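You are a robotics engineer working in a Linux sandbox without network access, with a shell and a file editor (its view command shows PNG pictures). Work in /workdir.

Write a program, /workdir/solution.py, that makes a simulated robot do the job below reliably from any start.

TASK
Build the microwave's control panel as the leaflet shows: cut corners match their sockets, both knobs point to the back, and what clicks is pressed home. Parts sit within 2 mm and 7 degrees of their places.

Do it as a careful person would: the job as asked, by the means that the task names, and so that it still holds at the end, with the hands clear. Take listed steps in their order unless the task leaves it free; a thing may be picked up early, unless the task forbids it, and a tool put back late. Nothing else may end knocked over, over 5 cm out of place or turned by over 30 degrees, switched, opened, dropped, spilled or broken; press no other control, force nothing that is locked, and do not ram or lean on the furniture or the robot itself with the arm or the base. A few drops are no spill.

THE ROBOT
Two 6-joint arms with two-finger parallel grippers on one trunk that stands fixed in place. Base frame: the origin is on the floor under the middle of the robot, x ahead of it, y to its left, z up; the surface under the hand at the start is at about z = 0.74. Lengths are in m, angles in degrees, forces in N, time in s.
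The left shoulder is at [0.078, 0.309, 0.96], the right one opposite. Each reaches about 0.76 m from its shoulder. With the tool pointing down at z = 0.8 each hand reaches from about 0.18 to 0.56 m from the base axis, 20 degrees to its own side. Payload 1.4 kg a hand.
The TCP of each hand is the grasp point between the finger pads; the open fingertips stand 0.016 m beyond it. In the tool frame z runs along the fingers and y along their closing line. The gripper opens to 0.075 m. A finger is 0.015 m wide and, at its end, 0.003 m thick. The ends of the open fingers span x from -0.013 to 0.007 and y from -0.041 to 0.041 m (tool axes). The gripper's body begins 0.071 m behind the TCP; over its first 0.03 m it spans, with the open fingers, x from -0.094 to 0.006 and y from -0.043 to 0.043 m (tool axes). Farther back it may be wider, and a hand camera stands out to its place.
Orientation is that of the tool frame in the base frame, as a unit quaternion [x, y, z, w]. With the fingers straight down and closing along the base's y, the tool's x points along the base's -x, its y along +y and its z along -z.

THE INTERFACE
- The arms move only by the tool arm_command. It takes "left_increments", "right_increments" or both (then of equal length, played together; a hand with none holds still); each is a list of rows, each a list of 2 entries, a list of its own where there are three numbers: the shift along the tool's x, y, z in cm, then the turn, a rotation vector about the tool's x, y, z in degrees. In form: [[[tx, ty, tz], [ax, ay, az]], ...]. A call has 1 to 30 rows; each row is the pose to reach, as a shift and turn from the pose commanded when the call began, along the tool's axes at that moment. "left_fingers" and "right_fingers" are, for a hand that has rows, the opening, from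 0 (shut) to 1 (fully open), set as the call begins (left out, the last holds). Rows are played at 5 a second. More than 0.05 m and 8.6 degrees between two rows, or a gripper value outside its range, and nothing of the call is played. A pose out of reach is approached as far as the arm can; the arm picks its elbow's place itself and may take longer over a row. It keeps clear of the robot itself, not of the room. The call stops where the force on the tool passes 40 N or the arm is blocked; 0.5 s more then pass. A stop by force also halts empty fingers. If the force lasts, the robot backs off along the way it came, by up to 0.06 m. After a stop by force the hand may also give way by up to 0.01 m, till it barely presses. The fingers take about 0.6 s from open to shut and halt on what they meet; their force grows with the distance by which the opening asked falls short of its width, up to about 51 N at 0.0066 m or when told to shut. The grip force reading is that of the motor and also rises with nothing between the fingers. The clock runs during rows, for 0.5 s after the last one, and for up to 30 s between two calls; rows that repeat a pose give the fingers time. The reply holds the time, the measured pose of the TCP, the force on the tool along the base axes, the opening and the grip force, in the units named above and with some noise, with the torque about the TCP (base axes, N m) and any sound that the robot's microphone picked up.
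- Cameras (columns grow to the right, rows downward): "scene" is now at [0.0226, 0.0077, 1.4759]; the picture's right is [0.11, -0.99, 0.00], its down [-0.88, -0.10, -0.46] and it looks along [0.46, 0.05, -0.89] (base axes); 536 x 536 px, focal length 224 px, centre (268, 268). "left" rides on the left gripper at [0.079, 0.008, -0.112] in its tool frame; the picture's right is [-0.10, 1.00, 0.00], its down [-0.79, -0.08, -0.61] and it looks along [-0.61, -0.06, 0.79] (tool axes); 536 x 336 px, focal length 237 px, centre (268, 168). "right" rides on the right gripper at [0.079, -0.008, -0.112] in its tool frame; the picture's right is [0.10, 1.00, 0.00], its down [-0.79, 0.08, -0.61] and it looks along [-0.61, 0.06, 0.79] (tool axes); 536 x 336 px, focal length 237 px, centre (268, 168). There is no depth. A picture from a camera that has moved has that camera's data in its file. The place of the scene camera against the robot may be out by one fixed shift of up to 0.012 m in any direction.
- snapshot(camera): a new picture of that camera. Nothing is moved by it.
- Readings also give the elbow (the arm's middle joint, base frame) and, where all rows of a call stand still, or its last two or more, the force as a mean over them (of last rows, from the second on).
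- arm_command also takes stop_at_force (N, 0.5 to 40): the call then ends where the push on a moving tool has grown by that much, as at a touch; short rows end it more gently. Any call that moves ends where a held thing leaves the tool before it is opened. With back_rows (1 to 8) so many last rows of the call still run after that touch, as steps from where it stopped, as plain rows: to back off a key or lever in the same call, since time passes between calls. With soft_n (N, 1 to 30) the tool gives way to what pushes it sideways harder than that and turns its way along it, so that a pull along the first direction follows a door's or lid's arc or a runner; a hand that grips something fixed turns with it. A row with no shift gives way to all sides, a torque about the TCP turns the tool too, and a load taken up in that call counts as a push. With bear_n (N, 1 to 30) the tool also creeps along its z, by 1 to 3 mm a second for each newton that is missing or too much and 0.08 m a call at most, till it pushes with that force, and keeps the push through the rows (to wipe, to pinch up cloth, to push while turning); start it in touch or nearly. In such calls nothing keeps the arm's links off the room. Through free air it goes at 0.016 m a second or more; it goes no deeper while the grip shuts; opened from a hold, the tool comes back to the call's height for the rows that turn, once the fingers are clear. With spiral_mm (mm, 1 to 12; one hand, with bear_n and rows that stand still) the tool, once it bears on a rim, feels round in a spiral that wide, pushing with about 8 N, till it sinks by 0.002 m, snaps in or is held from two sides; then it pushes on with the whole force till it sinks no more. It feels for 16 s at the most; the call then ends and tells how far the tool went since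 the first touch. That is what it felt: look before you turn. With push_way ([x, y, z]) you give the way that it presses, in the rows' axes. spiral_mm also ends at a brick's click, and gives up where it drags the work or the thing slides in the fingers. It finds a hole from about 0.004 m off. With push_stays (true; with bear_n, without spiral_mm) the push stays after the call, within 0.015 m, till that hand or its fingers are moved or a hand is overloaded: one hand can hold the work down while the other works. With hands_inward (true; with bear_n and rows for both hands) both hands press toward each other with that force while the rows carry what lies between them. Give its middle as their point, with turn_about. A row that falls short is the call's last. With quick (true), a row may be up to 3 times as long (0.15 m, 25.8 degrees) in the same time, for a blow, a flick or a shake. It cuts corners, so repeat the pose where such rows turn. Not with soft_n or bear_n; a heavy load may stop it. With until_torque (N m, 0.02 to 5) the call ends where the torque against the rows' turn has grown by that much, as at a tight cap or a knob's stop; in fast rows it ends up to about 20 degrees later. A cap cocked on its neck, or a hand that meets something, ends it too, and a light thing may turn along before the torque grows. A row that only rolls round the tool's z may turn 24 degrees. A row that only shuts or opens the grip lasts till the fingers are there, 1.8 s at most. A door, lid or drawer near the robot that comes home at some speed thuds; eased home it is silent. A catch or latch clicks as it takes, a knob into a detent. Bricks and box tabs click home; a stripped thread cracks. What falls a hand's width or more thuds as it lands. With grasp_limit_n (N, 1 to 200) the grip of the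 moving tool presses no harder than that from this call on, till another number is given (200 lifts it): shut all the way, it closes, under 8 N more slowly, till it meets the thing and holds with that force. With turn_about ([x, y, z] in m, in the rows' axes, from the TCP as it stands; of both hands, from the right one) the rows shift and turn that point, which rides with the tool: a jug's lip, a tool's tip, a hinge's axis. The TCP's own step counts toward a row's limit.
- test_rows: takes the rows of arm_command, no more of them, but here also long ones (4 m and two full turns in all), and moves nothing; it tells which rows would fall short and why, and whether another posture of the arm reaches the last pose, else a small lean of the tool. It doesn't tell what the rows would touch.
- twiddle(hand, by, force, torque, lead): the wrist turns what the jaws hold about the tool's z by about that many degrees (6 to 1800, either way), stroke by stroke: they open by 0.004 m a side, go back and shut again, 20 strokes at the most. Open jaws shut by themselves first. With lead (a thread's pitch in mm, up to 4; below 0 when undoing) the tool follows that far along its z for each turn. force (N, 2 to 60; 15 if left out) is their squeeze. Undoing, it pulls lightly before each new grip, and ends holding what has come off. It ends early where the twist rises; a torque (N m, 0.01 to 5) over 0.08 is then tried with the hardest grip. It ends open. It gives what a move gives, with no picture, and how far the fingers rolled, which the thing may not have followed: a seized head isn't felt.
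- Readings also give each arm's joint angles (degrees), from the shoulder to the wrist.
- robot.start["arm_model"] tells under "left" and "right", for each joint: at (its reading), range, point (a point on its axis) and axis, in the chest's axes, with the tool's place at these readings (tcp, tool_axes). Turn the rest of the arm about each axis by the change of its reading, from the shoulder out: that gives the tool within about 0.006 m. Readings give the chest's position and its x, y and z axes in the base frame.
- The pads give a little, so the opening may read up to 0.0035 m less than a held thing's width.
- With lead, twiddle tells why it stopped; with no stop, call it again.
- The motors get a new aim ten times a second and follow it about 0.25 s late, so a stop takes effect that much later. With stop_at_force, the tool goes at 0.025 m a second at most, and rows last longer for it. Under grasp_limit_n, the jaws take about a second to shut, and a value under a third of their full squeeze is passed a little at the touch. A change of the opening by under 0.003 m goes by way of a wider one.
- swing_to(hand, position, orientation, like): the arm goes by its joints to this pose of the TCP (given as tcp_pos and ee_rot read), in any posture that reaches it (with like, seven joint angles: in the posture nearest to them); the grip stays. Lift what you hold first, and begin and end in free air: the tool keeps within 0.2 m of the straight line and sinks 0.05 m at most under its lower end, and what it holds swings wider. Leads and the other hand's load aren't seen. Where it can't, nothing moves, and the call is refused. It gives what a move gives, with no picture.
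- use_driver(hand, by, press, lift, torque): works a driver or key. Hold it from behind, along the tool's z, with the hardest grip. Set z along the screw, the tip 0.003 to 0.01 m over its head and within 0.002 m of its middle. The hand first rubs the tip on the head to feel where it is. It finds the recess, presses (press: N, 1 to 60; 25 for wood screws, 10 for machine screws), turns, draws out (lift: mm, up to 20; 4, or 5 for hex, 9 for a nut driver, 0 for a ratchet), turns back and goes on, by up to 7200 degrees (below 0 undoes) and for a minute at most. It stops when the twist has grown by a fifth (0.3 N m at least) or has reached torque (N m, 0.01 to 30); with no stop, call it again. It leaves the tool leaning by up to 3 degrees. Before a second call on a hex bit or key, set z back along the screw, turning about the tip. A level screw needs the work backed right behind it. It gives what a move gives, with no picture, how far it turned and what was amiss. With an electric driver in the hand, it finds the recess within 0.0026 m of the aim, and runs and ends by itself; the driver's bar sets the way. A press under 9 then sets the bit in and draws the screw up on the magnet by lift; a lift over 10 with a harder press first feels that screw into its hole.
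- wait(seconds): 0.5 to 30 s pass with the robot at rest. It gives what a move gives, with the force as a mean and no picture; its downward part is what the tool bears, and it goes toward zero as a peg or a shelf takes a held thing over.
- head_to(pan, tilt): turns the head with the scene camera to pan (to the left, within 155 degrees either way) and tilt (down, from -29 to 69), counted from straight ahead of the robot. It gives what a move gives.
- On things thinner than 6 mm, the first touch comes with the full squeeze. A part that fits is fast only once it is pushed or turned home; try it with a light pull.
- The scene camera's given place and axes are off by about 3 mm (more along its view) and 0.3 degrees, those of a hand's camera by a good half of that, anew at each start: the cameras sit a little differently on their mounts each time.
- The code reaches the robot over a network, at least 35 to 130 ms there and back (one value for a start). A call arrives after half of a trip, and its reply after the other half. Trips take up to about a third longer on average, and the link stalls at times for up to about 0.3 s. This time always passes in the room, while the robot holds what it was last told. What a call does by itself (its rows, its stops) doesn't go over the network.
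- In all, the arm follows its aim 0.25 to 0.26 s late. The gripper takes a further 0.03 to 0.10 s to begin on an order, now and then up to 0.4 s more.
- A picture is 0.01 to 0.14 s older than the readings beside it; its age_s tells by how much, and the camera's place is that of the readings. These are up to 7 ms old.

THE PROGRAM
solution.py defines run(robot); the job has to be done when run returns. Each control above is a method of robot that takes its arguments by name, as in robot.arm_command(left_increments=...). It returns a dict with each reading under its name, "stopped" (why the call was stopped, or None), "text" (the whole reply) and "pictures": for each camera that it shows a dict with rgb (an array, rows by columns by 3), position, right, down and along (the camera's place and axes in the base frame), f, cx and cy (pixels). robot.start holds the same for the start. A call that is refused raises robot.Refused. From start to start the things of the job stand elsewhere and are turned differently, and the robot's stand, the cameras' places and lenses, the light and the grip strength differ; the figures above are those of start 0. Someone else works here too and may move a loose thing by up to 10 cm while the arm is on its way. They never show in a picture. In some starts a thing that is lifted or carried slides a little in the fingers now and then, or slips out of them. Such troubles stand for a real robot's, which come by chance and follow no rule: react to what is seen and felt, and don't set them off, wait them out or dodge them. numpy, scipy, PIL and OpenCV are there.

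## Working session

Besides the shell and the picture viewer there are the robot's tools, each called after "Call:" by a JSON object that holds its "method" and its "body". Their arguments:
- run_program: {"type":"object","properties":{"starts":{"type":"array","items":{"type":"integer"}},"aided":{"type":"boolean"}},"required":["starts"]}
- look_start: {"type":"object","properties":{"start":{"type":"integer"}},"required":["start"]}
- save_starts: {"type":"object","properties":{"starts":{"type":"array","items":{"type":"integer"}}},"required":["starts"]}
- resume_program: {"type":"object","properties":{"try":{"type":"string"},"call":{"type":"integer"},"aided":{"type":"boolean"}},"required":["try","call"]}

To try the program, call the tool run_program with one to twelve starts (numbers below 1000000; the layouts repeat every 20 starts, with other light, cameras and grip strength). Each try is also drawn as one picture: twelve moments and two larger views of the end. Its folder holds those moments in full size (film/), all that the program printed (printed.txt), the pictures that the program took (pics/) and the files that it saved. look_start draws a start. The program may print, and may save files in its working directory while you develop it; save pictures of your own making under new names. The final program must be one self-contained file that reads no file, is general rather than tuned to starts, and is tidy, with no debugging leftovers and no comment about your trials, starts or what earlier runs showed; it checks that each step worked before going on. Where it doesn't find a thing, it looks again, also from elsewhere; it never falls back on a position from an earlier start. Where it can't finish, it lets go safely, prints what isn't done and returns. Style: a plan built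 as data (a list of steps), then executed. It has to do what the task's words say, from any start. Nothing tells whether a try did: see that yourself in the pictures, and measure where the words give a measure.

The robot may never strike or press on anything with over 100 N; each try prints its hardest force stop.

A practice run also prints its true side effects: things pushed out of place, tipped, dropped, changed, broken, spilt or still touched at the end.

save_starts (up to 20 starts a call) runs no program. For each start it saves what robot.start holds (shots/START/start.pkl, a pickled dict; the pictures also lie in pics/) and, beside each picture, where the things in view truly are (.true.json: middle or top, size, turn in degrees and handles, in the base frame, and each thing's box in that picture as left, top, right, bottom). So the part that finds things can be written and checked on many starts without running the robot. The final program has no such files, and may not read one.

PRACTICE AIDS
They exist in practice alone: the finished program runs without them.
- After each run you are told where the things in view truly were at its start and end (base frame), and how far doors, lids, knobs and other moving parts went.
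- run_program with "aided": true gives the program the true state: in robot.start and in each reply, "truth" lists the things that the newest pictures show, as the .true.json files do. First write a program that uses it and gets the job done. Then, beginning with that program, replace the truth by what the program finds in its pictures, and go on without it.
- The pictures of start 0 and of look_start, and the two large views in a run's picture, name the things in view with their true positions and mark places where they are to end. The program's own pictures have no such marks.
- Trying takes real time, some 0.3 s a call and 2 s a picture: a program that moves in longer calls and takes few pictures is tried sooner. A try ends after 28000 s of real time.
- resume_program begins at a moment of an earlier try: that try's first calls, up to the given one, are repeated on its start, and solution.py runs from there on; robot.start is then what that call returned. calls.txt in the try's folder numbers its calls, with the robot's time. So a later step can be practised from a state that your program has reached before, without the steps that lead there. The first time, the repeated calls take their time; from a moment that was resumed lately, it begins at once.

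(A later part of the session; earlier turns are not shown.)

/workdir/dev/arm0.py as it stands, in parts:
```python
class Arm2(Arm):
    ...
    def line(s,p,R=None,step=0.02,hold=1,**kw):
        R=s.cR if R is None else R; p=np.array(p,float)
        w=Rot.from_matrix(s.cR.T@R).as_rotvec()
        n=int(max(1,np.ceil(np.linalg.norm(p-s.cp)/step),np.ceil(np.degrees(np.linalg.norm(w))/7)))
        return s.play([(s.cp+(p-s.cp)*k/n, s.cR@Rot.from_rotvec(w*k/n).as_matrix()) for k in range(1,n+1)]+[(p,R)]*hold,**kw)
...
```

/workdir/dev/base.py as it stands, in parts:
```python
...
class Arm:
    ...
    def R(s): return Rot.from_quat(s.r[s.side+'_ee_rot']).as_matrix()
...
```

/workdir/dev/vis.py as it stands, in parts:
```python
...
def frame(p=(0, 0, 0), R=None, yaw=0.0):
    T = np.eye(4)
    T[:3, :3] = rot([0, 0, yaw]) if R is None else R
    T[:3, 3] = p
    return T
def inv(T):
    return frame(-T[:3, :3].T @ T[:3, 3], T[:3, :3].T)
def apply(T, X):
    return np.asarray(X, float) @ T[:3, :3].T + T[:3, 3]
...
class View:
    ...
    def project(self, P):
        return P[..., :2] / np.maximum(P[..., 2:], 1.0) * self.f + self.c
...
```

```bash
cd /workdir; cat dev/vis.py dev/bmodel.py dev/pmodel.py
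```

```text
import cv2
import numpy as np
from scipy.spatial.transform import Rotation

def rot(v):
    return Rotation.from_rotvec(v, degrees=True).as_matrix()
def rotvec(R):
    return Rotation.from_matrix(R).as_rotvec(degrees=True)
def frame(p=(0, 0, 0), R=None, yaw=0.0):
    T = np.eye(4)
    T[:3, :3] = rot([0, 0, yaw]) if R is None else R
    T[:3, 3] = p
    return T
def inv(T):
    return frame(-T[:3, :3].T @ T[:3, 3], T[:3, :3].T)
def apply(T, X):
    return np.asarray(X, float) @ T[:3, :3].T + T[:3, 3]
def nudge(d):
    return frame(d[:3], rot(d[3:]))
def gap(A, B):
    D = inv(A) @ B
    return np.r_[D[:3, 3], rotvec(D[:3, :3])]
def unit(v):
    return v / np.maximum(np.linalg.norm(v, axis=-1, keepdims=True), 1e-9)

def rect(w, d, cut=0.0, at=(0, 0)):
    x, y = w / 2, d / 2
    corner = [(x, y - cut), (x - cut, y)] if cut else [(x, y)]
    return np.array([(-x, -y), (x, -y), *corner, (-x, y)]) + at
def disc(d, at=(0, 0), n=24):
    a = np.arange(n) * 2 * np.pi / n
    return d / 2 * np.c_[np.cos(a), np.sin(a)] + at
def grown(P, by):
    n = unit(np.roll(P, -1, 0) - P)[:, ::-1] * [1, -1]
    m = np.roll(n, 1, 0)
    return P + by * (n + m) / (1 + (n * m).sum(1))[:, None]
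def prism(P, z0, z1, paint, top=None, T=np.eye(4)):
    top = P if top is None else top
    return apply(T, np.c_[P, np.full(len(P), z0)]), apply(T, np.c_[top, np.full(len(P), z1)]), paint
def ring(inner, outer, z0, z1, paint, mouth=None):
    mouth = inner if mouth is None else mouth
    return [prism(np.array([outer[i - 1], outer[i], inner[i], inner[i - 1]]), z0, z1, paint,
                  np.array([outer[i - 1], outer[i], mouth[i], mouth[i - 1]])) for i in range(len(inner))]

PAINT = dict(table=(105, 122, 148), board=(35, 125, 55), cream=(205, 195, 175), carrier=(62, 62, 66), steel=(140, 138, 130),
             black=(42, 42, 44), grey=(75, 75, 77), white=(215, 212, 205), red=(205, 40, 40), green=(35, 140, 50),
             orange=(205, 120, 35), brown=(115, 70, 45), wood=(160, 110, 70), blue=(45, 95, 175), zinc=(150, 143, 115),
             brass=(150, 125, 50), pane=(70, 100, 70), fascia=(185, 185, 185), finger=(65, 65, 68))
PAINTS = list(PAINT)
RGB = np.array(list(PAINT.values()), float)

class Shape:
    def __init__(self, solids, step=1.5):
        N, D, paint, first, S = [], [], [], [], []
        for lo, hi, name in solids:
            n = len(lo)
            side = unit(np.cross(np.roll(lo, -1, 0) - lo, hi - lo))
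            up = unit(np.cross(hi - hi.mean(0), np.roll(hi, -1, 0) - hi.mean(0)).sum(0))
            first.append(len(N))
            N += [*side, up, -up]
            D += [*(side * lo).sum(1), up @ hi[0], -up @ lo[0]]
            paint += [PAINTS.index(name)] * (n + 2)
            for i in range(n):
                j = (i + 1) % n
                for a, b, m, smooth in ((lo[i], lo[j], -up, 0), (hi[i], hi[j], up, 0), (lo[j], hi[j], side[j], n > 12)):
                    length = np.linalg.norm(b - a)
                    k = int(length / step + 0.6137)
                    S += [np.r_[a + (b - a) * (s + 0.5) / k, (b - a) / length, side[i], m, smooth] for s in range(k)]
        self.solids, self.N, self.D, self.paint, self.first = solids, np.array(N), np.array(D), np.array(paint), np.array(first)
        S = np.array(S).reshape(-1, 13)
        self.X, self.tangent, self.n1, self.n2, self.smooth = S[:, :3], S[:, 3:6], S[:, 6:9], S[:, 9:12], S[:, 12] > 0
        self.corners = np.vstack([np.vstack(s[:2]) for s in solids])

    def cast(self, T, rays):
        """Depth and face at which camera rays meet the shape standing at T (inf and -1 for a miss)."""
        slope = (self.N @ T[:3, :3].T).astype('f4') @ rays.T.astype('f4')
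        slope[slope == 0] = 1e-9
        t = (self.D - self.N @ inv(T)[:3, 3]).astype('f4')[:, None] / slope
        enter = np.where(slope < 0, t, np.float32(-1e9))
        near = np.maximum.reduceat(enter, self.first)
        far = np.minimum.reduceat(np.where(slope > 0, t, np.float32(1e9)), self.first)
        depth = np.where((near < far) & (near > 0), near, np.inf).min(0)
        return depth, np.where(np.isfinite(depth), (enter == depth).argmax(0), -1)

class View:
    def __init__(self, pic):
        self.rgb = np.asarray(pic['rgb'])[:, :, :3].astype('f4')
        self.f, self.c = pic['f'], np.array([pic['cx'] - 0.5, pic['cy'] - 0.5])
        self.read = frame(np.array(pic['position']) * 1000, Rotation.from_matrix(np.array([pic['right'], pic['down'], pic['along']]).T).as_matrix())
        self.size = np.array(self.rgb.shape[1::-1])
    def project(self, P):
        return P[..., :2] / np.maximum(P[..., 2:], 1.0) * self.f + self.c
    def rays(self, uv):
        return np.concatenate([(uv - self.c) / self.f, np.ones_like(uv[..., :1])], -1)
    def inside(self, uv, margin=2):
        return ((uv > margin) & (uv < self.size - 1 - margin)).all(-1)
def sample(image, uv):
    uv = uv.astype('f4')
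    return cv2.remap(image, uv[..., 0], uv[..., 1], cv2.INTER_LINEAR, borderMode=cv2.BORDER_REPLICATE)

class Edges:
    """The edges of a shape that a view shows, with their image normals and the paint on either side."""
    def __init__(self, view, shape, T, hiders=()):
        eye = inv(T)[:3, 3] - shape.X
        f1, f2 = (eye * shape.n1).sum(1) > 0, (eye * shape.n2).sum(1) > 0
        P = apply(T, shape.X)
        idx = np.flatnonzero(np.where(shape.smooth, f1 != f2, f1 | f2) & (P[:, 2] > 20) & view.inside(view.project(P), 3))
        P = P[idx]
        uv = view.project(P)
        along = view.project(P + shape.tangent[idx] @ T[:3, :3].T) - uv
        n = unit(along)[:, ::-1] * [1, -1]
        keep = shape.cast(T, view.rays(uv))[0] > P[:, 2] - 0.4
        idx, P, uv, n, along = idx[keep], P[keep], uv[keep], n[keep], along[keep]
        a, b = (shape.cast(T, view.rays(uv + s * n))[1] for s in (-0.8, 0.8))
        pa, pb = np.where(a < 0, -1, shape.paint[a]), np.where(b < 0, -1, shape.paint[b])
        keep = (pa != pb) | ((pa >= 0) & ((shape.N[a] * shape.N[b]).sum(1) < 0.8))
        for other, To in hiders:
            for s in (-2, 2):
                keep &= other.cast(To, view.rays(uv + s * n))[0] > P[:, 2] - 1
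        self.idx, self.uv, self.n, self.pa, self.pb = idx[keep], uv[keep], n[keep], pa[keep], pb[keep]
        self.a,self.b=a[keep],b[keep]
        self.span = np.linalg.norm(along[keep], axis=1) * P[keep, 2] / view.f
        P, X = P[keep], shape.X[self.idx]
        g = np.c_[self.n, -(self.n * P[:, :2]).sum(1) / P[:, 2]] * view.f / P[:, 2:] @ T[:3, :3]
        self.J = np.c_[g, np.radians(np.cross(X, g))]

def peaks(view, E, reach, signed):
    s = np.arange(-reach - 1, reach + 1.01, 0.5)
    line = E.uv[:, None] + s[:, None] * E.n[:, None]
    t = (E.n[:, ::-1] * [1, -1])[:, None]
    prof = sum(sample(view.rgb, line + k * t) for k in (-1, 0, 1)) / 3
    g = prof[:, 3:] + prof[:, 2:-1] - prof[:, 1:-2] - prof[:, :-3]
    r = np.linalg.norm(g, axis=2)
    if signed:
        way = unit(RGB[np.maximum(E.pb, 0)] - RGB[np.maximum(E.pa, 0)])
        r = np.where((E.pa != E.pb)[:, None], np.maximum((g * way[:, None]).sum(2), 0), r)
    l, m, h = r[:, :-2], r[:, 1:-1], r[:, 2:]
    at = (s[2:-3] + 0.25) + 0.25 * (l - h) / np.minimum(l + h - 2 * m, -1e-6)
    m = np.where((m > l) & (m >= h), m, 0)
    best = np.argsort(-m, 1)[:, :4]
    return np.take_along_axis(at, best, 1).clip(-reach - 1, reach + 1), np.take_along_axis(m, best, 1)

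def settle(J, at, power, info, pull, sigmas):
    d = np.zeros(J.shape[1])
    for sigma in sigmas:
        w = power * np.exp(-0.5 * ((at - (J @ d)[:, None]) / sigma) ** 2)
        w = w / (w.sum(1, keepdims=True) + 0.15)
        W = w.sum(1) / max(sigma, 0.7) ** 2
        H = J.T @ (J * W[:, None])
        d = np.linalg.solve(H + info, J.T @ ((w * at).sum(1) / max(sigma, 0.7) ** 2) + info @ pull)
    return d, H, w

def tone(rgb):
    l = np.log(rgb + 8.0)
    r, g, b = l[..., 0], l[..., 1], l[..., 2]
    return np.stack([0.2 * (r + g + b), 1.2 * (r - b), 1.2 * g - 0.6 * (r + b)], -1).astype('f4')
TONE = tone(RGB)

def search(view, P, n, way, cov, about, blurs=(4, 3, 2.5, 2, 1.5, 1, 1), count=1000, mean=None):
    """Cross-entropy search for the rigid move (in the frame `about`) that puts edge points P (camera frame) on paint changes."""
    rng = np.random.default_rng(0)
    X = apply(inv(about), P)
    mu = np.zeros(6)
    info = np.linalg.inv(cov)
    F = tone(view.rgb)
    for blur in blurs:
        G = cv2.GaussianBlur(F, (0, 0), blur * 0.7)
        d = rng.multivariate_normal(mu, cov, count)
        uv = view.project(apply(about, X @ rot(d[:, 3:]).transpose(0, 2, 1) + d[:, None, :3]))
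        step = ((sample(G, uv + blur * n) - sample(G, uv - blur * n)) * way).sum(2)
        score = np.tanh(step / 0.35).mean(1) - 0.004 * ((d @ info) * d).sum(1)
        best = np.argsort(-score)[:count // 20]
        mu, cov = d[best].mean(0), np.cov(d[best].T) * 1.4 + 1e-6 * np.eye(6)
    return about @ nudge(mu) @ inv(about), score.max()
from vis import *
B0=dict(L=320.,W=58.,pcb=1.6,cl=0.6,th=2.,h=4.,ch=0.0,xd=-115.,xr=-74.,xs=-43.,xt=14.,xb=50.5,x1=75.,x2=99.,xp=127.,yd=0.,yr=0.,ys=0.,yt=0.,yb=0.,y1=0.,y2=0.,yp=0.,cd=7.,cr=5.,cs=7.,ct=10.,
 pl=-153.,pr=153.,pd=12.,ph=6.,qd=6.,qh=17.,CL=330.,CW=68.,CH=14.,bias=0.)
def board(p):
    S=[prism(rect(p['CL'],p['CW']),-p['CH'],-p['pcb'],'carrier'),prism(rect(p['L'],p['W']),-p['pcb'],0,'board')]
    for P in (rect(50,28,p['cd'],(p['xd'],p['yd'])),rect(16,22,p['cr'],(p['xr'],p['yr'])),rect(30,34,p['cs'],(p['xs'],p['ys'])),rect(42,42,p['ct'],(p['xt'],p['yt'])),disc(16,(p['xb'],p['yb']),16),
              rect(12,20,0,(p['x1'],p['y1'])),rect(12,20,0,(p['x2'],p['y2'])),rect(24,34,0,(p['xp'],p['yp']))):
        S+=ring(grown(P,p['cl']),grown(P,p['cl']+p['th']),0,p['h'],'cream',grown(P,p['cl']+p['ch']))
    for x in (p['pl'],p['pr']):
        S+=[prism(disc(p['pd'],(x,0),16),0,p['ph'],'cream'),prism(disc(p['qd'],(x,0),16),p['ph'],p['qh'],'cream')]
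    return Shape(S,2.5)
def draw(view,E,sc=3,col=None,im=None):
    if im is None: im=cv2.resize(view.rgb.clip(0,255).astype('u1')[:,:,::-1],None,fx=sc,fy=sc,interpolation=cv2.INTER_CUBIC)
    for i,p in enumerate((E.uv+.5)*sc-.5):
        im[int(round(p[1])),int(round(p[0]))]=c=(255,0,255) if col is None else ((255,0,255) if col[i] else (0,0,255))
        im[int(round(p[1]))+1,int(round(p[0]))]=c
    return im
from vis import *
from bmodel import B0, draw
import bmodel
P0=dict(B0); P0.update(W=57.,pcb=2.,cl=.6,th=2.,h=4.5,xd=-114.,xr=-73.7,xs=-43.5,xt=14.4,xb=50.5,x1=74.5,x2=98.5,xp=126.5,cd=7.,cr=5.,cs=8.,ct=10.,pl=-151.5,pr=151.5,pd=11.,ph=7.,qd=6.,qh=17.5,CH=16.,
 sh=16.,tH=16.,cold=11.,colh=1.5,shd=6.,shh=35.,dh=18.,dw=38.,dd=17.,rh=17.,bh=14.,mh=14.5,mw=4.,md=6.,kh=9.,kw=13.,kd=21.,kb=1.5,Ph=18.,Pw=19.,Pd=28.,
 zb=4.,zw=42.,zd=18.,zp=4.,nh=18.,wh=14.5,fw=44.,fd=20.,fs=8.,kw2=14.,kd2=22.,Pw2=20.,Pd2=29.,ft=3.,FW=58.,FL=320.)
def decal(P,z,paint): return prism(P,z-0.2,z+0.05,paint)
def part(name,p):
    if name in('power selector','clockwork timer'):
        P,h,c=(rect(30,34,p['cs']),p['sh'],'brown') if name[0]=='p' else (rect(42,42,p['ct']),p['tH'],'zinc')
        S=[prism(P,0,h,c),prism(disc(p['cold'],n=16),h,h+p['colh'],'brass'),prism(disc(p['shd'],n=16),h,p['shh'],'steel')]
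    elif name=='display module': S=[prism(rect(50,28,p['cd']),0,p['dh'],'blue'),decal(rect(p['dw'],p['dd']),p['dh'],'black')]
    elif name=='relay': S=[prism(rect(16,22,p['cr']),0,p['rh'],'orange')]
    elif name=='buzzer': S=[prism(disc(16),0,p['bh'],'black'),decal(disc(3,n=8),p['bh'],'white')]
    elif name=='microswitch': S=[prism(rect(12,20),0,p['mh'],'grey'),prism(rect(p['mw'],p['md']),p['mh'],16.,'white')]
    elif 'keycap' in name:
        c='red' if 'stop' in name else 'green'; P=rect(p['kw'],p['kd'])
        S=[prism(rect(17,25),0,p['kh'],c),prism(P,p['kh'],22-p['kb'],c),prism(P,22-p['kb'],22,c,grown(P,-p['kb']))]
    elif name=='door plunger':
        P=rect(p['Pw'],p['Pd'])
        S=[prism(rect(24,34),0,p['Ph'],'black'),prism(P,p['Ph'],29.5,'black'),prism(P,29.5,31,'black',grown(P,-1.5))]+[decal(rect(11,1.5,at=(0,y)),31,'white') for y in(-4,0,4)]
    elif name=='display bezel':
        S=ring(rect(p['zw'],p['zd']),rect(52,28),p['zb'],11,'black')+[prism(rect(43,19),0,p['zp'],'pane')]
    elif 'knob' in name:
        d=28 if 'small' in name else 38
        S=[prism(disc(d,n=32),0,p['nh'],'white'),decal(rect(2,d*.3,at=(0,d*.32)),p['nh'],'black')]
    elif name=='grooved block':
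        T=frame([0,0,15.],rot([90,0,0]))
        S=[prism(rect(40,16),0,p['wh'],'wood'),prism(disc(6,n=16),-10,10,'white',T=T),prism(disc(6.3,n=16),10,16,'steel',T=T),prism(disc(6.3,n=16),-16,-10,'steel',T=T)]
    elif name=='fascia':
        S=[];x=-p['FL']/2;W=p['FW'];z=16-p['ft']
        box=lambda x0,x1,y0,y1,z0=z:prism(rect(x1-x0,y1-y0,at=((x0+x1)/2,(y0+y1)/2)),z0,16,'fascia')
        for c,w,d in((p['xd'],p['fw'],p['fd']),(p['xs'],p['fs'],p['fs']),(p['xt'],p['fs'],p['fs']),(p['x1'],p['kw2'],p['kd2']),(p['x2'],p['kw2'],p['kd2']),(p['xp'],p['Pw2'],p['Pd2'])):
            S+=[box(x,c-w/2,-W/2+2,W/2-2),box(c-w/2,c+w/2,d/2,W/2-2),box(c-w/2,c+w/2,-W/2+2,-d/2)]; x=c+w/2
        S+=[box(x,p['FL']/2,-W/2+2,W/2-2),box(-p['FL']/2,p['FL']/2,-W/2,-W/2+2,0),box(-p['FL']/2,p['FL']/2,W/2-2,W/2,0)]
        return Shape(S,2.5)
    elif name=='board': return bmodel.board(p)
    return Shape(S,1.5)
def finger_shape(opening,pad=1.5):
    S=[]
    for s in(-1,1):
        def sec(x0,x1,t): 
            y0,y1=sorted((s*(opening/2-pad),s*(opening/2+t+pad))); return rect(x1-x0+2*pad,y1-y0,at=((x0+x1)/2,(y0+y1)/2))
        S.append(prism(sec(-45,12,26),-62,16+pad,'finger',sec(-8,2,3)))
    S.append(prism(rect(100,130,at=(-38,0)),-110,-58,'finger'))
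    return Shape(S,1e3)
```

```bash
cd /workdir; cat dev/am.py dev/mont.py dev/crop.py; cat runs/008_start18/printed.txt | cut -c1-200 | head -20; python3 - <<'E'
import pickle,numpy as np,sys
sys.path.insert(0,'dev')
from scipy.spatial.transform import Rotation as Rot
L=pickle.load(open('runs/008_start18/log.pk','rb'))
for e in L:
    r=e['read']; p=np.array(r['right_tcp_pos'])*1000; R=Rot.from_quat(r['right_ee_rot']).as_matrix()
    w=Rot.from_matrix(R@e['cR'].T).as_rotvec(degrees=True)
    print(e['tag'],np.round(e['cp']*1000,1),np.round(p,1),np.round(w,1),r['right_ft_force'],r['right_moment'], 'STOP' if r['stopped'] else '')
E
```

```text
import sys,pickle; sys.path.insert(0,'/workdir/dev')
from vis import *; from kin import Chain
np.set_printoptions(precision=2,suppress=True,linewidth=200)
def skew(a): return np.array([[0,-a[2],a[1]],[a[2],0,-a[0]],[-a[1],a[0],0]])
def row(ch,r,side,C,H):
    q=np.radians([r['read'][side+'_joint angles'][i] for i in Chain.IDX]); a,R,J,P=ch.fk(q)
    v=View(r['pic']); C0=v.read; c=C0[:3,3]; P=P*1000; W=J[3:].T; Rc=C0[:3,:3]
    tw=lambda w,p:np.r_[Rc.T@np.radians(np.cross(w,c-p)),Rc.T@w]
    Jc=np.array([tw(W[j],P[j]) for j in range(6)]).T
    tr=lambda d:np.r_[Rc.T@d,0,0,0]
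    coms=[(P[1]+P[2])/2,(P[2]+P[3])/2,P[4],(P[5]+a*1000)/2]; ms=[1.4,1.0,0.8,0.7]; first=[1,2,3,5]
    tau=np.array([sum(m*W[j]@np.cross((x-P[j])/1000,[0,0,-9.8]) for x,m,f in zip(coms,ms,first) if f>=j) for j in range(6)])
    B=dict(off=(Jc,2.),cam=(np.diag([1.2,1.2,1.2,.15,.15,.15]),1.),base=(np.array([tr(e) for e in np.eye(3)]+[tw(e,P[0])*.2 for e in np.eye(3)]).T,3.),
      link=(np.array([tr(unit(P[2]-P[1])),tr(unit(P[3]-P[2])),tr(R[:,2])]).T,3.),gain=(Jc*(q-np.radians([20,45,80,45,90,0])),1.),tau=(Jc*tau*[0,.3,.3,1,1,1],1.),
      sin=(np.c_[Jc*np.sin(q),Jc*np.cos(q)],1.),sin2=(np.c_[Jc*np.sin(2*q),Jc*np.cos(2*q)],.5),sgn=(Jc*np.tanh(tau/0.05),.5),tool=(np.array([tr(e) for e in R.T]+[tw(e,a*1000) for e in R.T]).T,3.))
    cov=np.linalg.inv(H)*4+np.diag([.3,.3,.3,.1,.1,.1])**2
    return dict(B=B,e=gap(C0,C),L=np.linalg.cholesky(np.linalg.inv(cov)).T,q=np.degrees(q),tau=tau,Jc=Jc,tip=inv(C0)[:3]@np.r_[a*1000,1],Rc=Rc)
def fit(g,terms,loo=True):
    A=[np.hstack([x['B'][t][0]*x['B'][t][1] for t in terms]) for x in g]; w=np.ones(len(g))
    for it in range(6):
        N=sum(wi*(x['L']@a).T@(x['L']@a) for wi,x,a in zip(w,g,A))+np.eye(A[0].shape[1]); b=sum(wi*(x['L']@a).T@(x['L']@x['e']) for wi,x,a in zip(w,g,A))
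        s=np.linalg.solve(N,b); r=np.array([np.linalg.norm(x['L']@(x['e']-a@s)) for x,a in zip(g,A)]); w0=w; w=1/(1+(r/5)**2)
    out=[]
    for wi,x,a in zip(w0,g,A):
        La=x['L']@a; si=np.linalg.solve(N-wi*La.T@La,b-wi*La.T@x['L']@x['e']); e=x['e']-a@si
        out.append(np.r_[x['Rc']@(e[:3]+np.radians(np.cross(e[3:],x['tip']))),x['Rc']@e[3:]])
    return s,np.array(out)
if __name__=='__main__':
    p,O,data=pickle.load(open('/workdir/dev/ba.pkl','rb')); G={}
    for d in data:
        if d['q']<0.45: continue
        r=pickle.load(open(d['f'],'rb')); side=d['side']; ch=Chain(pickle.load(open(f"/workdir/shots/{d['s']}/start.pkl",'rb')),side)
        G.setdefault((d['s'],side),[]).append(row(ch,r,side,d['C'],d['H']))
    for terms in (['off'],['off','cam'],['off','cam','base'],['off','cam','tool'],['off','cam','link'],['off','cam','gain'],['off','cam','tau'],['off','cam','sgn'],['off','cam','sin'],['off','cam','tau','gain'],['off','cam','tau','base'],['off','cam','tau','base','link','gain','sin','sin2','sgn']):
        print(terms,np.median(np.abs(np.vstack([fit(g,terms)[1] for g in G.values()])),0)*1.48)
    for k,g in G.items():
        s,o=fit(g,['off','cam','tau']); print(k,len(g),s,np.median(np.abs(o),0)*1.48)
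import sys,pickle,cv2,numpy as np,glob
def mont(ims,cols,out='/tmp/z.png'):
    h=max(i.shape[0] for i in ims); w=max(i.shape[1] for i in ims)
    ims=[np.pad(i,((0,h-i.shape[0]),(0,w-i.shape[1]),(0,0))) for i in ims]
    while len(ims)%cols: ims.append(np.zeros_like(ims[0]))
    cv2.imwrite(out,np.vstack([np.hstack(ims[i:i+cols]) for i in range(0,len(ims),cols)]))
if __name__=='__main__':
    sc=float(sys.argv[1]); cols=int(sys.argv[2]); y0,y1,x0,x1=map(int,sys.argv[3].split(','))
    ims=[]
    for f in sys.argv[4:]:
        im=(pickle.load(open(f,'rb'))['pic']['rgb'][:,:,::-1] if f.endswith('pkl') else cv2.imread(f))[y0:y1,x0:x1][::-1,::-1]
        im=cv2.resize(im,None,fx=sc,fy=sc,interpolation=cv2.INTER_CUBIC)
        cv2.putText(im,f.split('/')[-1][:-4],(3,14),0,0.5,(0,255,255),1); ims.append(im)
    mont(ims,cols)
import sys,pickle,cv2,numpy as np,glob,re
from mont import mont
def proj(pic,P):
    d=np.array(P)-pic['position']; z=d@pic['along']
    return np.array([pic['cx']+pic['f']*(d@pic['right'])/z, pic['cy']+pic['f']*(d@pic['down'])/z])
ims=[]
for nm in sys.argv[3:]:
  for f in sorted(glob.glob(f'/workdir/runs/006_*/{nm}*.pkl')):
    d=pickle.load(open(f,'rb')); name=re.match(r'([a-z_]+)\d',f.split('/')[-1]).group(1).replace('_',' ')
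    tcp=np.array(d['read'][d['side']+'_tcp_pos'])
    c=[t for t in d['truth'] if t['name']==name]
    if not c: continue
    t=min(c,key=lambda t:np.linalg.norm(tcp-t['centre']))
    u,v=proj(d['pic'],t['centre']); h=int(sys.argv[1]); sc=float(sys.argv[2])
    im=cv2.getRectSubPix(d['pic']['rgb'][:,:,::-1].copy(),(2*h+1,2*h+1),(round(u),round(v)))[::-1,::-1]
    im=cv2.resize(im,None,fx=sc,fy=sc,interpolation=cv2.INTER_CUBIC)
    cv2.putText(im,f.split('start')[1][:-4] if 'keycap' not in f else f[-22:-4],(3,14),0,0.5,(0,255,255),1); ims.append(im)
mont(ims,8)
STOP None ['right hand out of reach, approached as far as the arm can: row 11 (row 11: the arm would meet the other arm; short by 0.005 m and 7.0 degrees)']
unreachable [ 0.34 -0.04  0.83] -9.639313816454154
unreachable [ 0.34 -0.04  0.83] -9.639313816454154
STOP stopped in row 1 (right hand): the force on the tool passed its limit at 42 N (the readings are from after the stop); the commanded pose is now the measured one []
STOP stopped in row 1 (right hand): the force on the tool passed its limit at 41 N (the readings are from after the stop); the commanded pose is now the measured one []
STOP stopped in row 1 (right hand): the force on the tool passed its limit at 40 N (the readings are from after the stop); the commanded pose is now the measured one []
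STOP stopped in row 1 (right hand): the force on the tool passed its limit at 40 N (the readings are from after the stop); the commanded pose is now the measured one []
t0 [ 360. -400.  775.] [ 368.4 -398.4  777.7] [-0.9 -0.8  1.3] [0.7, 0.9, 1.2] [-0.03, 0.04, 0.01] 
t0 [ 360. -400.  770.] [ 368.4 -398.4  772.8] [-0.9 -0.7  1.3] [0.5, 0.5, 0.5] [-0.03, 0.04, 0.02] 
t0 [ 360. -400.  765.] [ 368.  -398.4  767.4] [-0.9 -0.7  1.3] [-0.4, 0.6, 2.2] [-0.02, 0.04, 0.04] 
t0 [ 360. -400.  760.] [ 368.6 -398.6  762.7] [-0.9 -0.7  1.3] [-0.7, 0.4, 2.2] [-0.01, 0.01, 0.0] 
t0 [ 360. -400.  755.] [ 368.7 -398.9  758.3] [-0.9 -0.7  1.2] [0.0, 1.0, 0.7] [-0.04, 0.03, 0.01] 
t0 [ 360. -400.  750.] [ 369.1 -399.   754.6] [-0.9 -0.8  1.2] [1.5, -0.1, 3.6] [-0.02, 0.04, 0.0] 
t0 [ 360. -400.  745.] [ 369.3 -398.9  754.1] [-0.9 -0.8  1.2] [1.5, 0.1, 5.9] [-0.06, 0.03, 0.07] 
t0 [ 360. -400.  740.] [ 369.3 -398.9  753.6] [-0.9 -0.8  1.2] [-1.0, 0.0, 9.4] [-0.1, 0.03, 0.02] 
t0 [ 360. -400.  735.] [ 369.3 -398.9  753.1] [-0.9 -0.8  1.2] [-1.8, 0.9, 11.6] [-0.14, -0.01, 0.01] 
t0 [ 360. -400.  730.] [ 369.2 -399.   752.5] [-0.9 -0.8  1.2] [-2.7, 2.3, 14.7] [-0.23, 0.02, 0.06] 
t0 [ 360. -400.  725.] [ 369.2 -399.1  752. ] [-0.9 -0.7  1.2] [-3.2, 3.0, 17.1] [-0.3, -0.02, 0.01] 
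t0 [ 360. -400.  720.] [ 369.2 -399.4  751.4] [-0.9 -0.5  1.2] [-2.6, 2.4, 21.3] [-0.34, 0.0, 0.04] 
t0 [ 360. -400.  715.] [ 369.4 -399.1  751. ] [-1.  -0.2  1.2] [-2.7, 2.0, 23.7] [-0.33, 0.0, 0.05] 
t0 [ 360. -400.  710.] [ 369.5 -399.1  750.4] [-0.8  0.1  1.2] [-2.1, 1.7, 26.3] [-0.31, 0.0, 0.06] 
t0 [ 360. -400.  705.] [ 369.6 -399.1  749.9] [-0.8  0.3  1.2] [-1.6, 1.2, 28.2] [-0.3, -0.02, 0.04] 
t0 [ 360. -400.  705.] [ 369.6 -399.2  750. ] [-0.8  0.3  1.2] [-2.7, 2.0, 29.2] [-0.24, -0.01, 0.04] 
t15 [ 420. -400.  775.] [ 428.2 -399.8  779.3] [-0.6 -0.7  0.7] [0.0, -0.5, 1.0] [-0.03, 0.04, 0.0] 
t15 [ 420. -400.  770.] [ 427.4 -399.8  773.6] [-0.6 -0.6  0.7] [-1.1, -0.3, 1.2] [-0.03, 0.04, 0.02] 
t15 [ 420. -400.  765.] [ 427.2 -399.5  768.4] [-0.6 -0.7  0.7] [-0.5, -1.5, 0.6] [-0.03, 0.03, 0.01] 
t15 [ 420. -400.  760.] [ 427.7 -399.7  763.5] [-0.6 -0.7  0.7] [-0.1, 0.1, 1.0] [-0.02, 0.06, 0.03] 
t15 [ 420. -400.  755.] [ 427.7 -399.6  759.3] [-0.6 -0.7  0.7] [-2.7, -0.6, 4.7] [0.07, 0.03, 0.02] 
t15 [ 420. -400.  750.] [ 427.7 -399.6  758.9] [-0.6 -0.7  0.7] [-2.0, 0.0, 4.2] [0.08, 0.07, 0.03] 
t15 [ 420. -400.  745.] [ 427.4 -399.5  758.3] [-0.6 -0.7  0.7] [-1.7, -0.9, 9.3] [0.15, 0.11, 0.08] 
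t15 [ 420. -400.  740.] [ 427.3 -399.9  757.8] [-0.6 -0.7  0.7] [-4.6, 1.1, 11.2] [0.23, 0.08, 0.05] 
t15 [ 420. -400.  735.] [ 427.3 -399.8  757.4] [-0.6 -0.6  0.7] [-4.8, 0.4, 14.1] [0.25, 0.08, 0.06] 
t15 [ 420. -400.  730.] [ 427.3 -399.6  756.6] [-0.5 -0.6  0.7] [-5.9, -0.4, 18.0] [0.3, 0.09, 0.07] 
t15 [ 420. -400.  725.] [ 427.3 -399.7  756.1] [-0.5 -0.5  0.7] [-6.7, 0.7, 21.6] [0.32, 0.15, 0.1] 
t15 [ 420. -400.  720.] [ 427.4 -400.   755.9] [-0.5 -0.5  0.7] [-6.6, 0.7, 23.9] [0.33, 0.2, 0.05] 
t15 [ 420. -400.  715.] [ 427.6 -400.3  755.3] [-0.5 -0.2  0.6] [-6.9, 1.4, 27.9] [0.29, 0.24, 0.0] 
t15 [ 420. -400.  710.] [ 427.8 -399.9  754.8] [-0.4  0.1  0.7] [-6.8, 1.4, 29.9] [0.31, 0.32, 0.03] 
t15 [ 420. -400.  705.] [ 426.8 -399.6  753. ] [-0.3  0.3  0.7] [-8.8, 1.1, 32.4] [0.28, 0.28, 0.07] 
t15 [ 420. -400.  705.] [ 426.6 -399.6  752.9] [-0.3  0.3  0.7] [-7.8, 1.5, 31.8] [0.26, 0.29, 0.04] 
t30 [ 450. -420.  775.] [ 458.  -416.3  778.9] [-0.5 -0.4  0.6] [0.5, 0.5, 0.7] [0.02, 0.04, -0.05] 
t30 [ 450. -420.  770.] [ 458.6 -416.4  774.2] [-0.5 -0.4  0.6] [0.0, 1.0, 1.0] [0.0, 0.01, -0.01] 
t30 [ 450. -420.  765.] [ 458.9 -416.9  768.8] [-0.5 -0.4  0.6] [0.9, 0.7, 1.3] [0.01, 0.0, -0.04] 
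t30 [ 450. -420.  760.] [ 458.7 -416.9  764.2] [-0.5 -0.6  0.7] [-0.4, 0.4, 1.7] [0.02, 0.04, -0.05] 
t30 [ 450. -420.  755.] [ 458.8 -416.8  763.8] [-0.5 -0.6  0.7] [0.3, 0.7, 4.9] [0.12, 0.1, 0.02] 
t30 [ 450. -420.  750.] [ 458.8 -417.1  762.9] [-0.4 -0.6  0.6] [-3.0, 0.3, 9.0] [0.21, 0.16, 0.01] 
t30 [ 450. -420.  745.] [ 458.8 -417.1  762.4] [-0.4 -0.6  0.6] [-4.3, 0.6, 12.1] [0.28, 0.16, 0.07] 
t30 [ 450. -420.  740.] [ 458.6 -417.   761.7] [-0.3 -0.6  0.7] [-7.3, 2.1, 16.8] [0.3, 0.23, 0.11] 
t30 [ 450. -420.  735.] [ 458.7 -417.   761.3] [-0.3 -0.6  0.7] [-8.4, 2.1, 20.0] [0.28, 0.25, 0.04] 
t30 [ 450. -420.  730.] [ 458.7 -417.   760.8] [-0.3 -0.6  0.7] [-10.3, 2.2, 23.0] [0.27, 0.23, 0.04] 
t30 [ 450. -420.  725.] [ 458.8 -417.2  759.7] [-0.3 -0.6  0.7] [-13.0, 3.4, 28.4] [0.3, 0.31, 0.02] 
t30 [ 450. -420.  720.] [ 458.8 -417.2  759.2] [-0.3 -0.6  0.7] [-15.2, 3.7, 30.8] [0.23, 0.37, 0.03] 
t30 [ 450. -420.  715.] [ 456.6 -417.   755.1] [-0.2 -0.1  0.6] [-16.6, 4.3, 35.6] [0.22, 0.34, 0.02] 
t30 [ 458.8 -416.1  763.4] [ 458.8 -416.1  763.4] [0. 0. 0.] [0.4, 0.6, 3.4] [-0.03, 0.07, -0.02] STOP
t30 [ 458.8 -416.1  758.4] [ 459.1 -416.2  763. ] [-0.  -0.1  0. ] [-3.0, 1.5, 10.7] [0.01, 0.16, -0.04] 
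t30 [ 458.8 -416.1  758.4] [ 459.1 -416.2  763. ] [-0.  -0.1  0. ] [-2.6, 1.0, 9.4] [-0.01, 0.2, -0.01] 
t45 [ 520. -430.  775.] [ 516.8 -432.   770.2] [-0.   0.2  0.1] [-0.6, 0.2, 1.5] [-0.02, 0.06, 0.01] 
t45 [ 520. -430.  770.] [ 517.3 -432.2  767.2] [-0.   0.   0.1] [-1.4, 0.1, 3.2] [0.03, 0.08, 0.03] 
t45 [ 520. -430.  765.] [ 517.4 -432.2  766.4] [-0.   0.   0.1] [-5.4, 0.2, 6.9] [0.12, 0.07, 0.16] 
t45 [ 520. -430.  760.] [ 517.2 -432.1  765.8] [-0.   0.   0.1] [-8.0, 0.6, 11.7] [0.21, 0.12, 0.17] 
t45 [ 520. -430.  755.] [ 517.2 -432.1  765.4] [-0.   0.   0.1] [-10.3, 2.2, 14.1] [0.26, 0.16, 0.2] 
t45 [ 520. -430.  750.] [ 517.1 -432.   764.7] [-0.   0.   0.1] [-14.3, 1.4, 19.3] [0.36, 0.23, 0.2] 
t45 [ 520. -430.  745.] [ 517.2 -432.3  763.9] [-0.   0.   0.1] [-17.0, 3.0, 22.2] [0.45, 0.21, 0.28] 
t45 [ 520. -430.  740.] [ 517.3 -432.1  763.5] [0.1 0.  0.1] [-18.1, 3.4, 24.8] [0.51, 0.24, 0.32] 
t45 [ 520. -430.  735.] [ 517.2 -432.3  762.6] [ 0.2 -0.1  0.2] [-23.1, 4.0, 30.3] [0.53, 0.35, 0.3] 
t45 [ 516.9 -432.6  766.9] [ 516.9 -432.6  766.9] [0. 0. 0.] [-1.3, 1.6, 1.9] [0.01, 0.1, 0.0] STOP
t45 [ 516.9 -432.6  761.9] [ 517.2 -432.5  766.5] [-0.  -0.1 -0. ] [-2.7, -0.1, 6.7] [0.12, 0.1, 0.07] 
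t45 [ 516.9 -432.6  756.9] [ 517.4 -433.   765.9] [-0.  -0.3 -0. ] [-6.6, 0.7, 10.7] [0.2, 0.1, 0.13] 
t45 [ 516.9 -432.6  751.9] [ 517.4 -432.9  765.4] [-0.  -0.3 -0. ] [-9.2, 2.5, 13.3] [0.23, 0.18, 0.19] 
t45 [ 516.9 -432.6  746.9] [ 517.1 -433.1  764.6] [-0.  -0.3 -0. ] [-10.6, 1.9, 18.1] [0.29, 0.27, 0.17] 
t45 [ 516.9 -432.6  741.9] [ 517.4 -432.9  764. ] [-0.  -0.3 -0. ] [-15.0, 3.3, 20.6] [0.27, 0.26, 0.16] 
t45 [ 516.9 -432.6  741.9] [ 517.4 -432.8  764. ] [-0.  -0.3 -0. ] [-14.7, 3.1, 21.7] [0.22, 0.32, 0.13] 
t52 [ 560. -440.  775.] [ 557.6 -440.2  773.6] [-0.  -0.   0.1] [-1.6, 0.9, 1.0] [0.01, 0.04, 0.04] 
t52 [ 560. -440.  770.] [ 557.8 -439.7  769. ] [-0.1 -0.   0.2] [-1.8, 0.5, 2.2] [0.02, 0.04, 0.02] 
t52 [ 560. -440.  765.] [ 558.7 -439.9  768.1] [-0.1 -0.3  0.2] [-6.7, 1.6, 4.8] [0.1, 0.07, 0.07] 
t52 [ 560. -440.  760.] [ 560.3 -440.3  767.6] [-0.3 -0.6  0.2] [-5.8, 1.5, 6.0] [0.07, 0.1, 0.11] 
t52 [ 560. -440.  755.] [ 561.2 -440.4  767.3] [-0.3 -1.   0.4] [-8.2, 2.1, 8.7] [0.14, 0.14, 0.1] 
t52 [ 560. -440.  750.] [ 563.8 -440.5  766.6] [-0.4 -1.7  0.4] [-9.3, 1.1, 9.9] [0.19, 0.13, 0.12] 
t52 [ 560. -440.  745.] [ 565.9 -441.   766.5] [-0.4 -2.2  0.4] [-15.3, 2.4, 16.4] [0.33, 0.18, 0.27] 
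t52 [ 560. -440.  740.] [ 568.7 -441.8  766. ] [-0.5 -2.9  0.5] [-14.1, 3.0, 16.1] [0.31, 0.15, 0.24] 
t52 [ 572.2 -442.2  769.2] [ 572.2 -442.2  769.2] [0. 0. 0.] [0.2, -0.4, -0.3] [0.0, 0.03, 0.01] STOP
t52 [ 572.2 -442.2  764.2] [ 572.6 -442.4  768.6] [-0.  -0.1 -0. ] [-1.7, 0.2, 2.7] [0.05, 0.05, 0.04] 
t52 [ 572.2 -442.2  759.2] [ 573.5 -442.   767.8] [-0.1 -0.6  0.1] [-3.3, 0.5, 4.7] [0.08, 0.08, 0.04] 
t52 [ 572.2 -442.2  754.2] [ 574.7 -443.   767.4] [-0.3 -1.1  0. ] [-6.8, 1.4, 7.4] [0.13, 0.13, 0.03] 
t52 [ 572.2 -442.2  749.2] [ 576.5 -442.9  767.2] [-0.4 -1.7  0.1] [-6.1, 2.3, 7.6] [0.06, 0.13, 0.06] 
t52 [ 572.2 -442.2  744.2] [ 578.5 -443.7  766.8] [-0.6 -2.6  0.2] [-7.7, 3.3, 10.5] [0.09, 0.16, 0.03] 
t52 [ 572.2 -442.2  739.2] [ 580.5 -443.8  766.4] [-0.7 -3.   0.2] [-11.1, 3.1, 14.2] [0.11, 0.14, 0.1] 
t52 [ 572.2 -442.2  739.2] [ 580.8 -444.   766.5] [-0.8 -3.1  0.2] [-10.5, 3.6, 11.4] [0.04, 0.18, 0.03] 
t60 [ 580. -440.  775.] [ 575.8 -440.3  774.4] [0.1 0.9 0.1] [-2.6, 0.9, 1.2] [0.02, 0.06, 0.05] 
t60 [ 580. -440.  770.] [ 575.7 -440.4  769.3] [0.1 1.  0.1] [-3.3, 0.1, 0.9] [-0.01, 0.05, 0.06] 
t60 [ 580. -440.  765.] [ 577.4 -440.5  768.7] [-0.1  0.4  0.2] [-3.8, 0.9, 2.8] [0.05, 0.04, 0.03] 
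t60 [ 580. -440.  760.] [ 577.3 -440.8  768.1] [-0.1  0.4  0.2] [-6.8, 0.7, 9.1] [0.34, 0.98, 0.18] 
t60 [ 580. -440.  755.] [ 577.4 -440.6  767.5] [-0.1  0.4  0.2] [-10.6, 1.8, 13.9] [0.43, 1.37, 0.23] 
t60 [ 580. -440.  750.] [ 577.3 -440.8  766.8] [-0.1  0.4  0.2] [-12.7, 2.9, 17.6] [0.56, 1.55, 0.24] 
t60 [ 580. -440.  745.] [ 577.5 -440.8  766.3] [-0.1  0.5  0.2] [-15.5, 3.7, 19.6] [0.62, 1.78, 0.15] 
t60 [ 580. -440.  740.] [ 578.3 -440.9  765.6] [-0.1  0.5  0.2] [-17.5, 3.3, 25.5] [0.82, 2.45, 0.27] 
t60 [ 580. -440.  735.] [ 578.7 -440.8  765.1] [-0.1  0.5  0.2] [-19.3, 3.3, 29.2] [1.04, 3.04, 0.28] 
t60 [ 580.3 -441.5  769. ] [ 580.3 -441.5  769. ] [0. 0. 0.] [-0.7, 0.6, 1.8] [0.04, 0.08, 0.01] STOP
t60 [ 580.3 -441.5  764. ] [ 580.4 -441.5  768.7] [-0.1  0.  -0.1] [-2.5, 1.8, 6.1] [0.19, 0.65, 0.06] 
t60 [ 580.3 -441.5  759. ] [ 580.2 -441.4  768.2] [-0.1  0.  -0.1] [-4.5, 0.6, 7.6] [0.32, 1.21, 0.1] 
t60 [ 580.3 -441.5  754. ] [ 580.4 -441.2  767.7] [-0.1  0.  -0.1] [-6.8, 1.4, 12.8] [0.5, 1.92, -0.04] 
t60 [ 580.3 -441.5  749. ] [ 580.4 -441.7  766.7] [-0.1  0.  -0.1] [-8.8, 1.3, 17.4] [0.65, 2.25, 0.09] 
t60 [ 580.3 -441.5  744. ] [ 580.4 -441.4  766.2] [-0.1  0.1 -0.1] [-13.5, 3.2, 22.7] [0.74, 2.61, 0.3] 
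t60 [ 580.3 -441.5  744. ] [ 580.2 -441.7  766.1] [-0.1  0.1 -0.1] [-12.4, 2.8, 20.9] [0.62, 2.27, 0.14] 
```

```bash
cd /workdir; python3 dev/mont.py 2 2 0,336,0,536 runs/008_start18/g0.pkl runs/008_start18/g1.pkl runs/008_start18/g2.pkl runs/008_start18/t52.pkl
```

```text
(no output)
```

View /tmp/z.png

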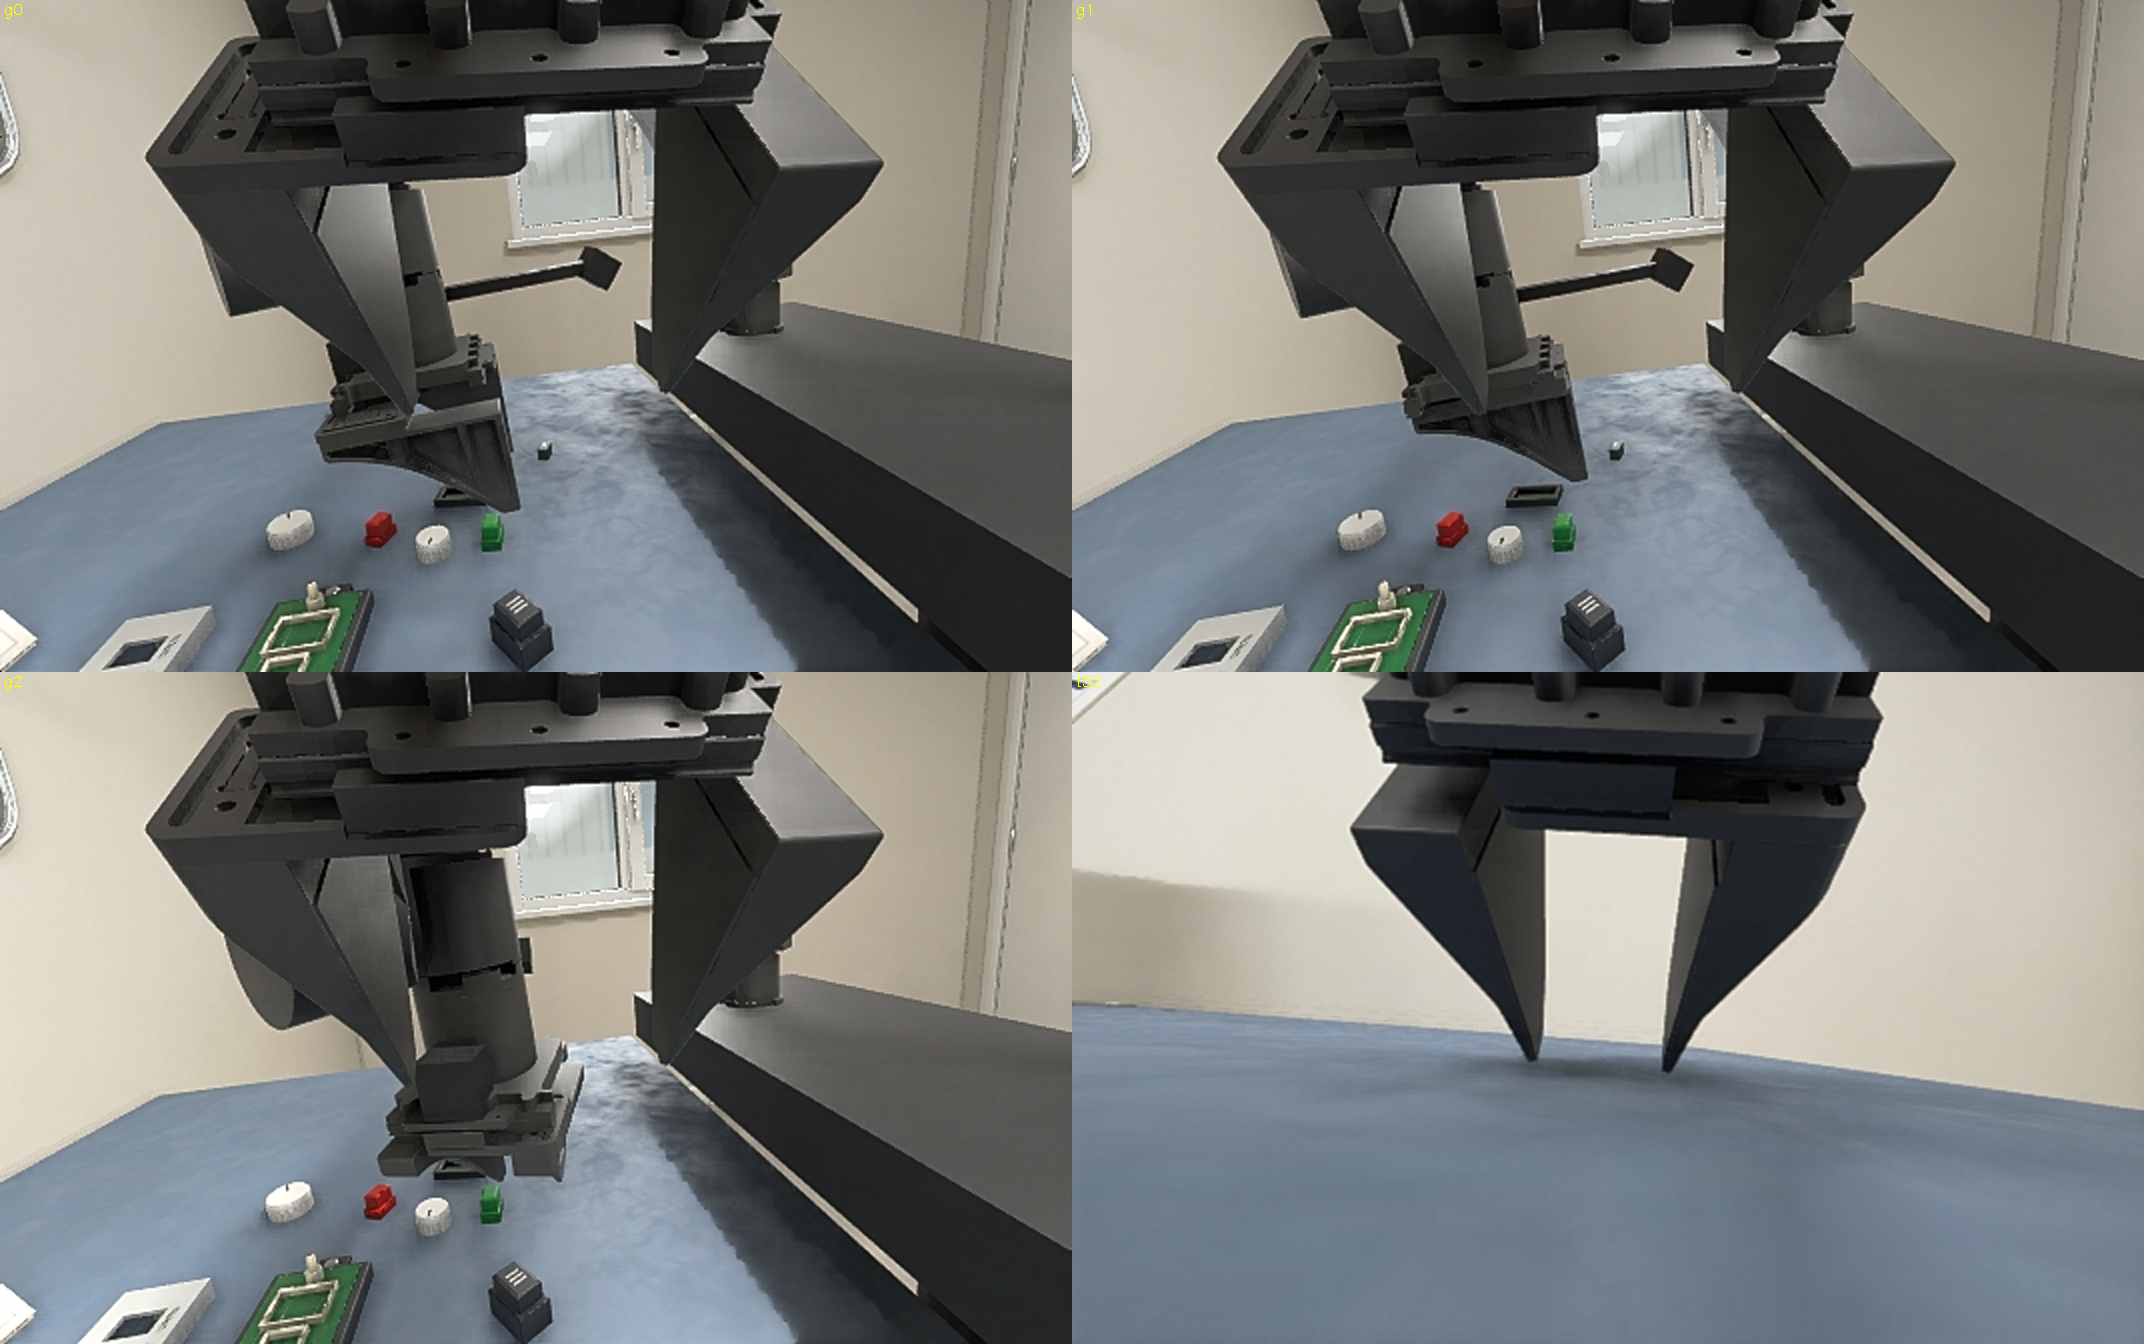

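```bash
cd /workdir; cat > /tmp/a.py <<'E'
import sys,pickle; sys.path.insert(0,'dev')
from vis import *
from scipy.spatial.transform import Rotation as Rot
ims=[]
for f,op in (('g0',37.5),('g1',0)):
    d=pickle.load(open(f'runs/008_start18/{f}.pkl','rb')); v=View(d['pic']); r=d['read']
    T=frame(np.array(r['right_tcp_pos'])*1000,Rot.from_quat(r['right_ee_rot']).as_matrix())
    xs=np.arange(-110,110,0.25); zs=np.arange(-140,45,0.25)
    X,Z=np.meshgrid(xs,zs); P=np.stack([X,X*0+op,Z],-1)
    uv=v.project(apply(inv(v.read)@T,P))
    im=cv2.remap(v.rgb,uv[...,0].astype('f4'),uv[...,1].astype('f4'),cv2.INTER_CUBIC)
    im=(255*(im.clip(0,255)/255)**0.6).astype('u1')[:,:,::-1].copy()
    for x in range(-100,101,20):
        cv2.line(im,(int((x+110)*4),0),(int((x+110)*4),im.shape[0]),(0,255,255) if x==0 else (0,160,0),1); cv2.putText(im,str(x),(int((x+110)*4),12),0,.4,(0,0,255))
    for z in range(-140,41,20):
        cv2.line(im,(0,int((z+140)*4)),(im.shape[1],int((z+140)*4)),(0,255,255) if z==0 else (0,160,0),1); cv2.putText(im,str(z),(0,int((z+140)*4)),0,.4,(0,0,255))
    ims.append(im)
cv2.imwrite('/tmp/z.png',np.hstack(ims))
E
python3 /tmp/a.py
```

```text
(no output)
```

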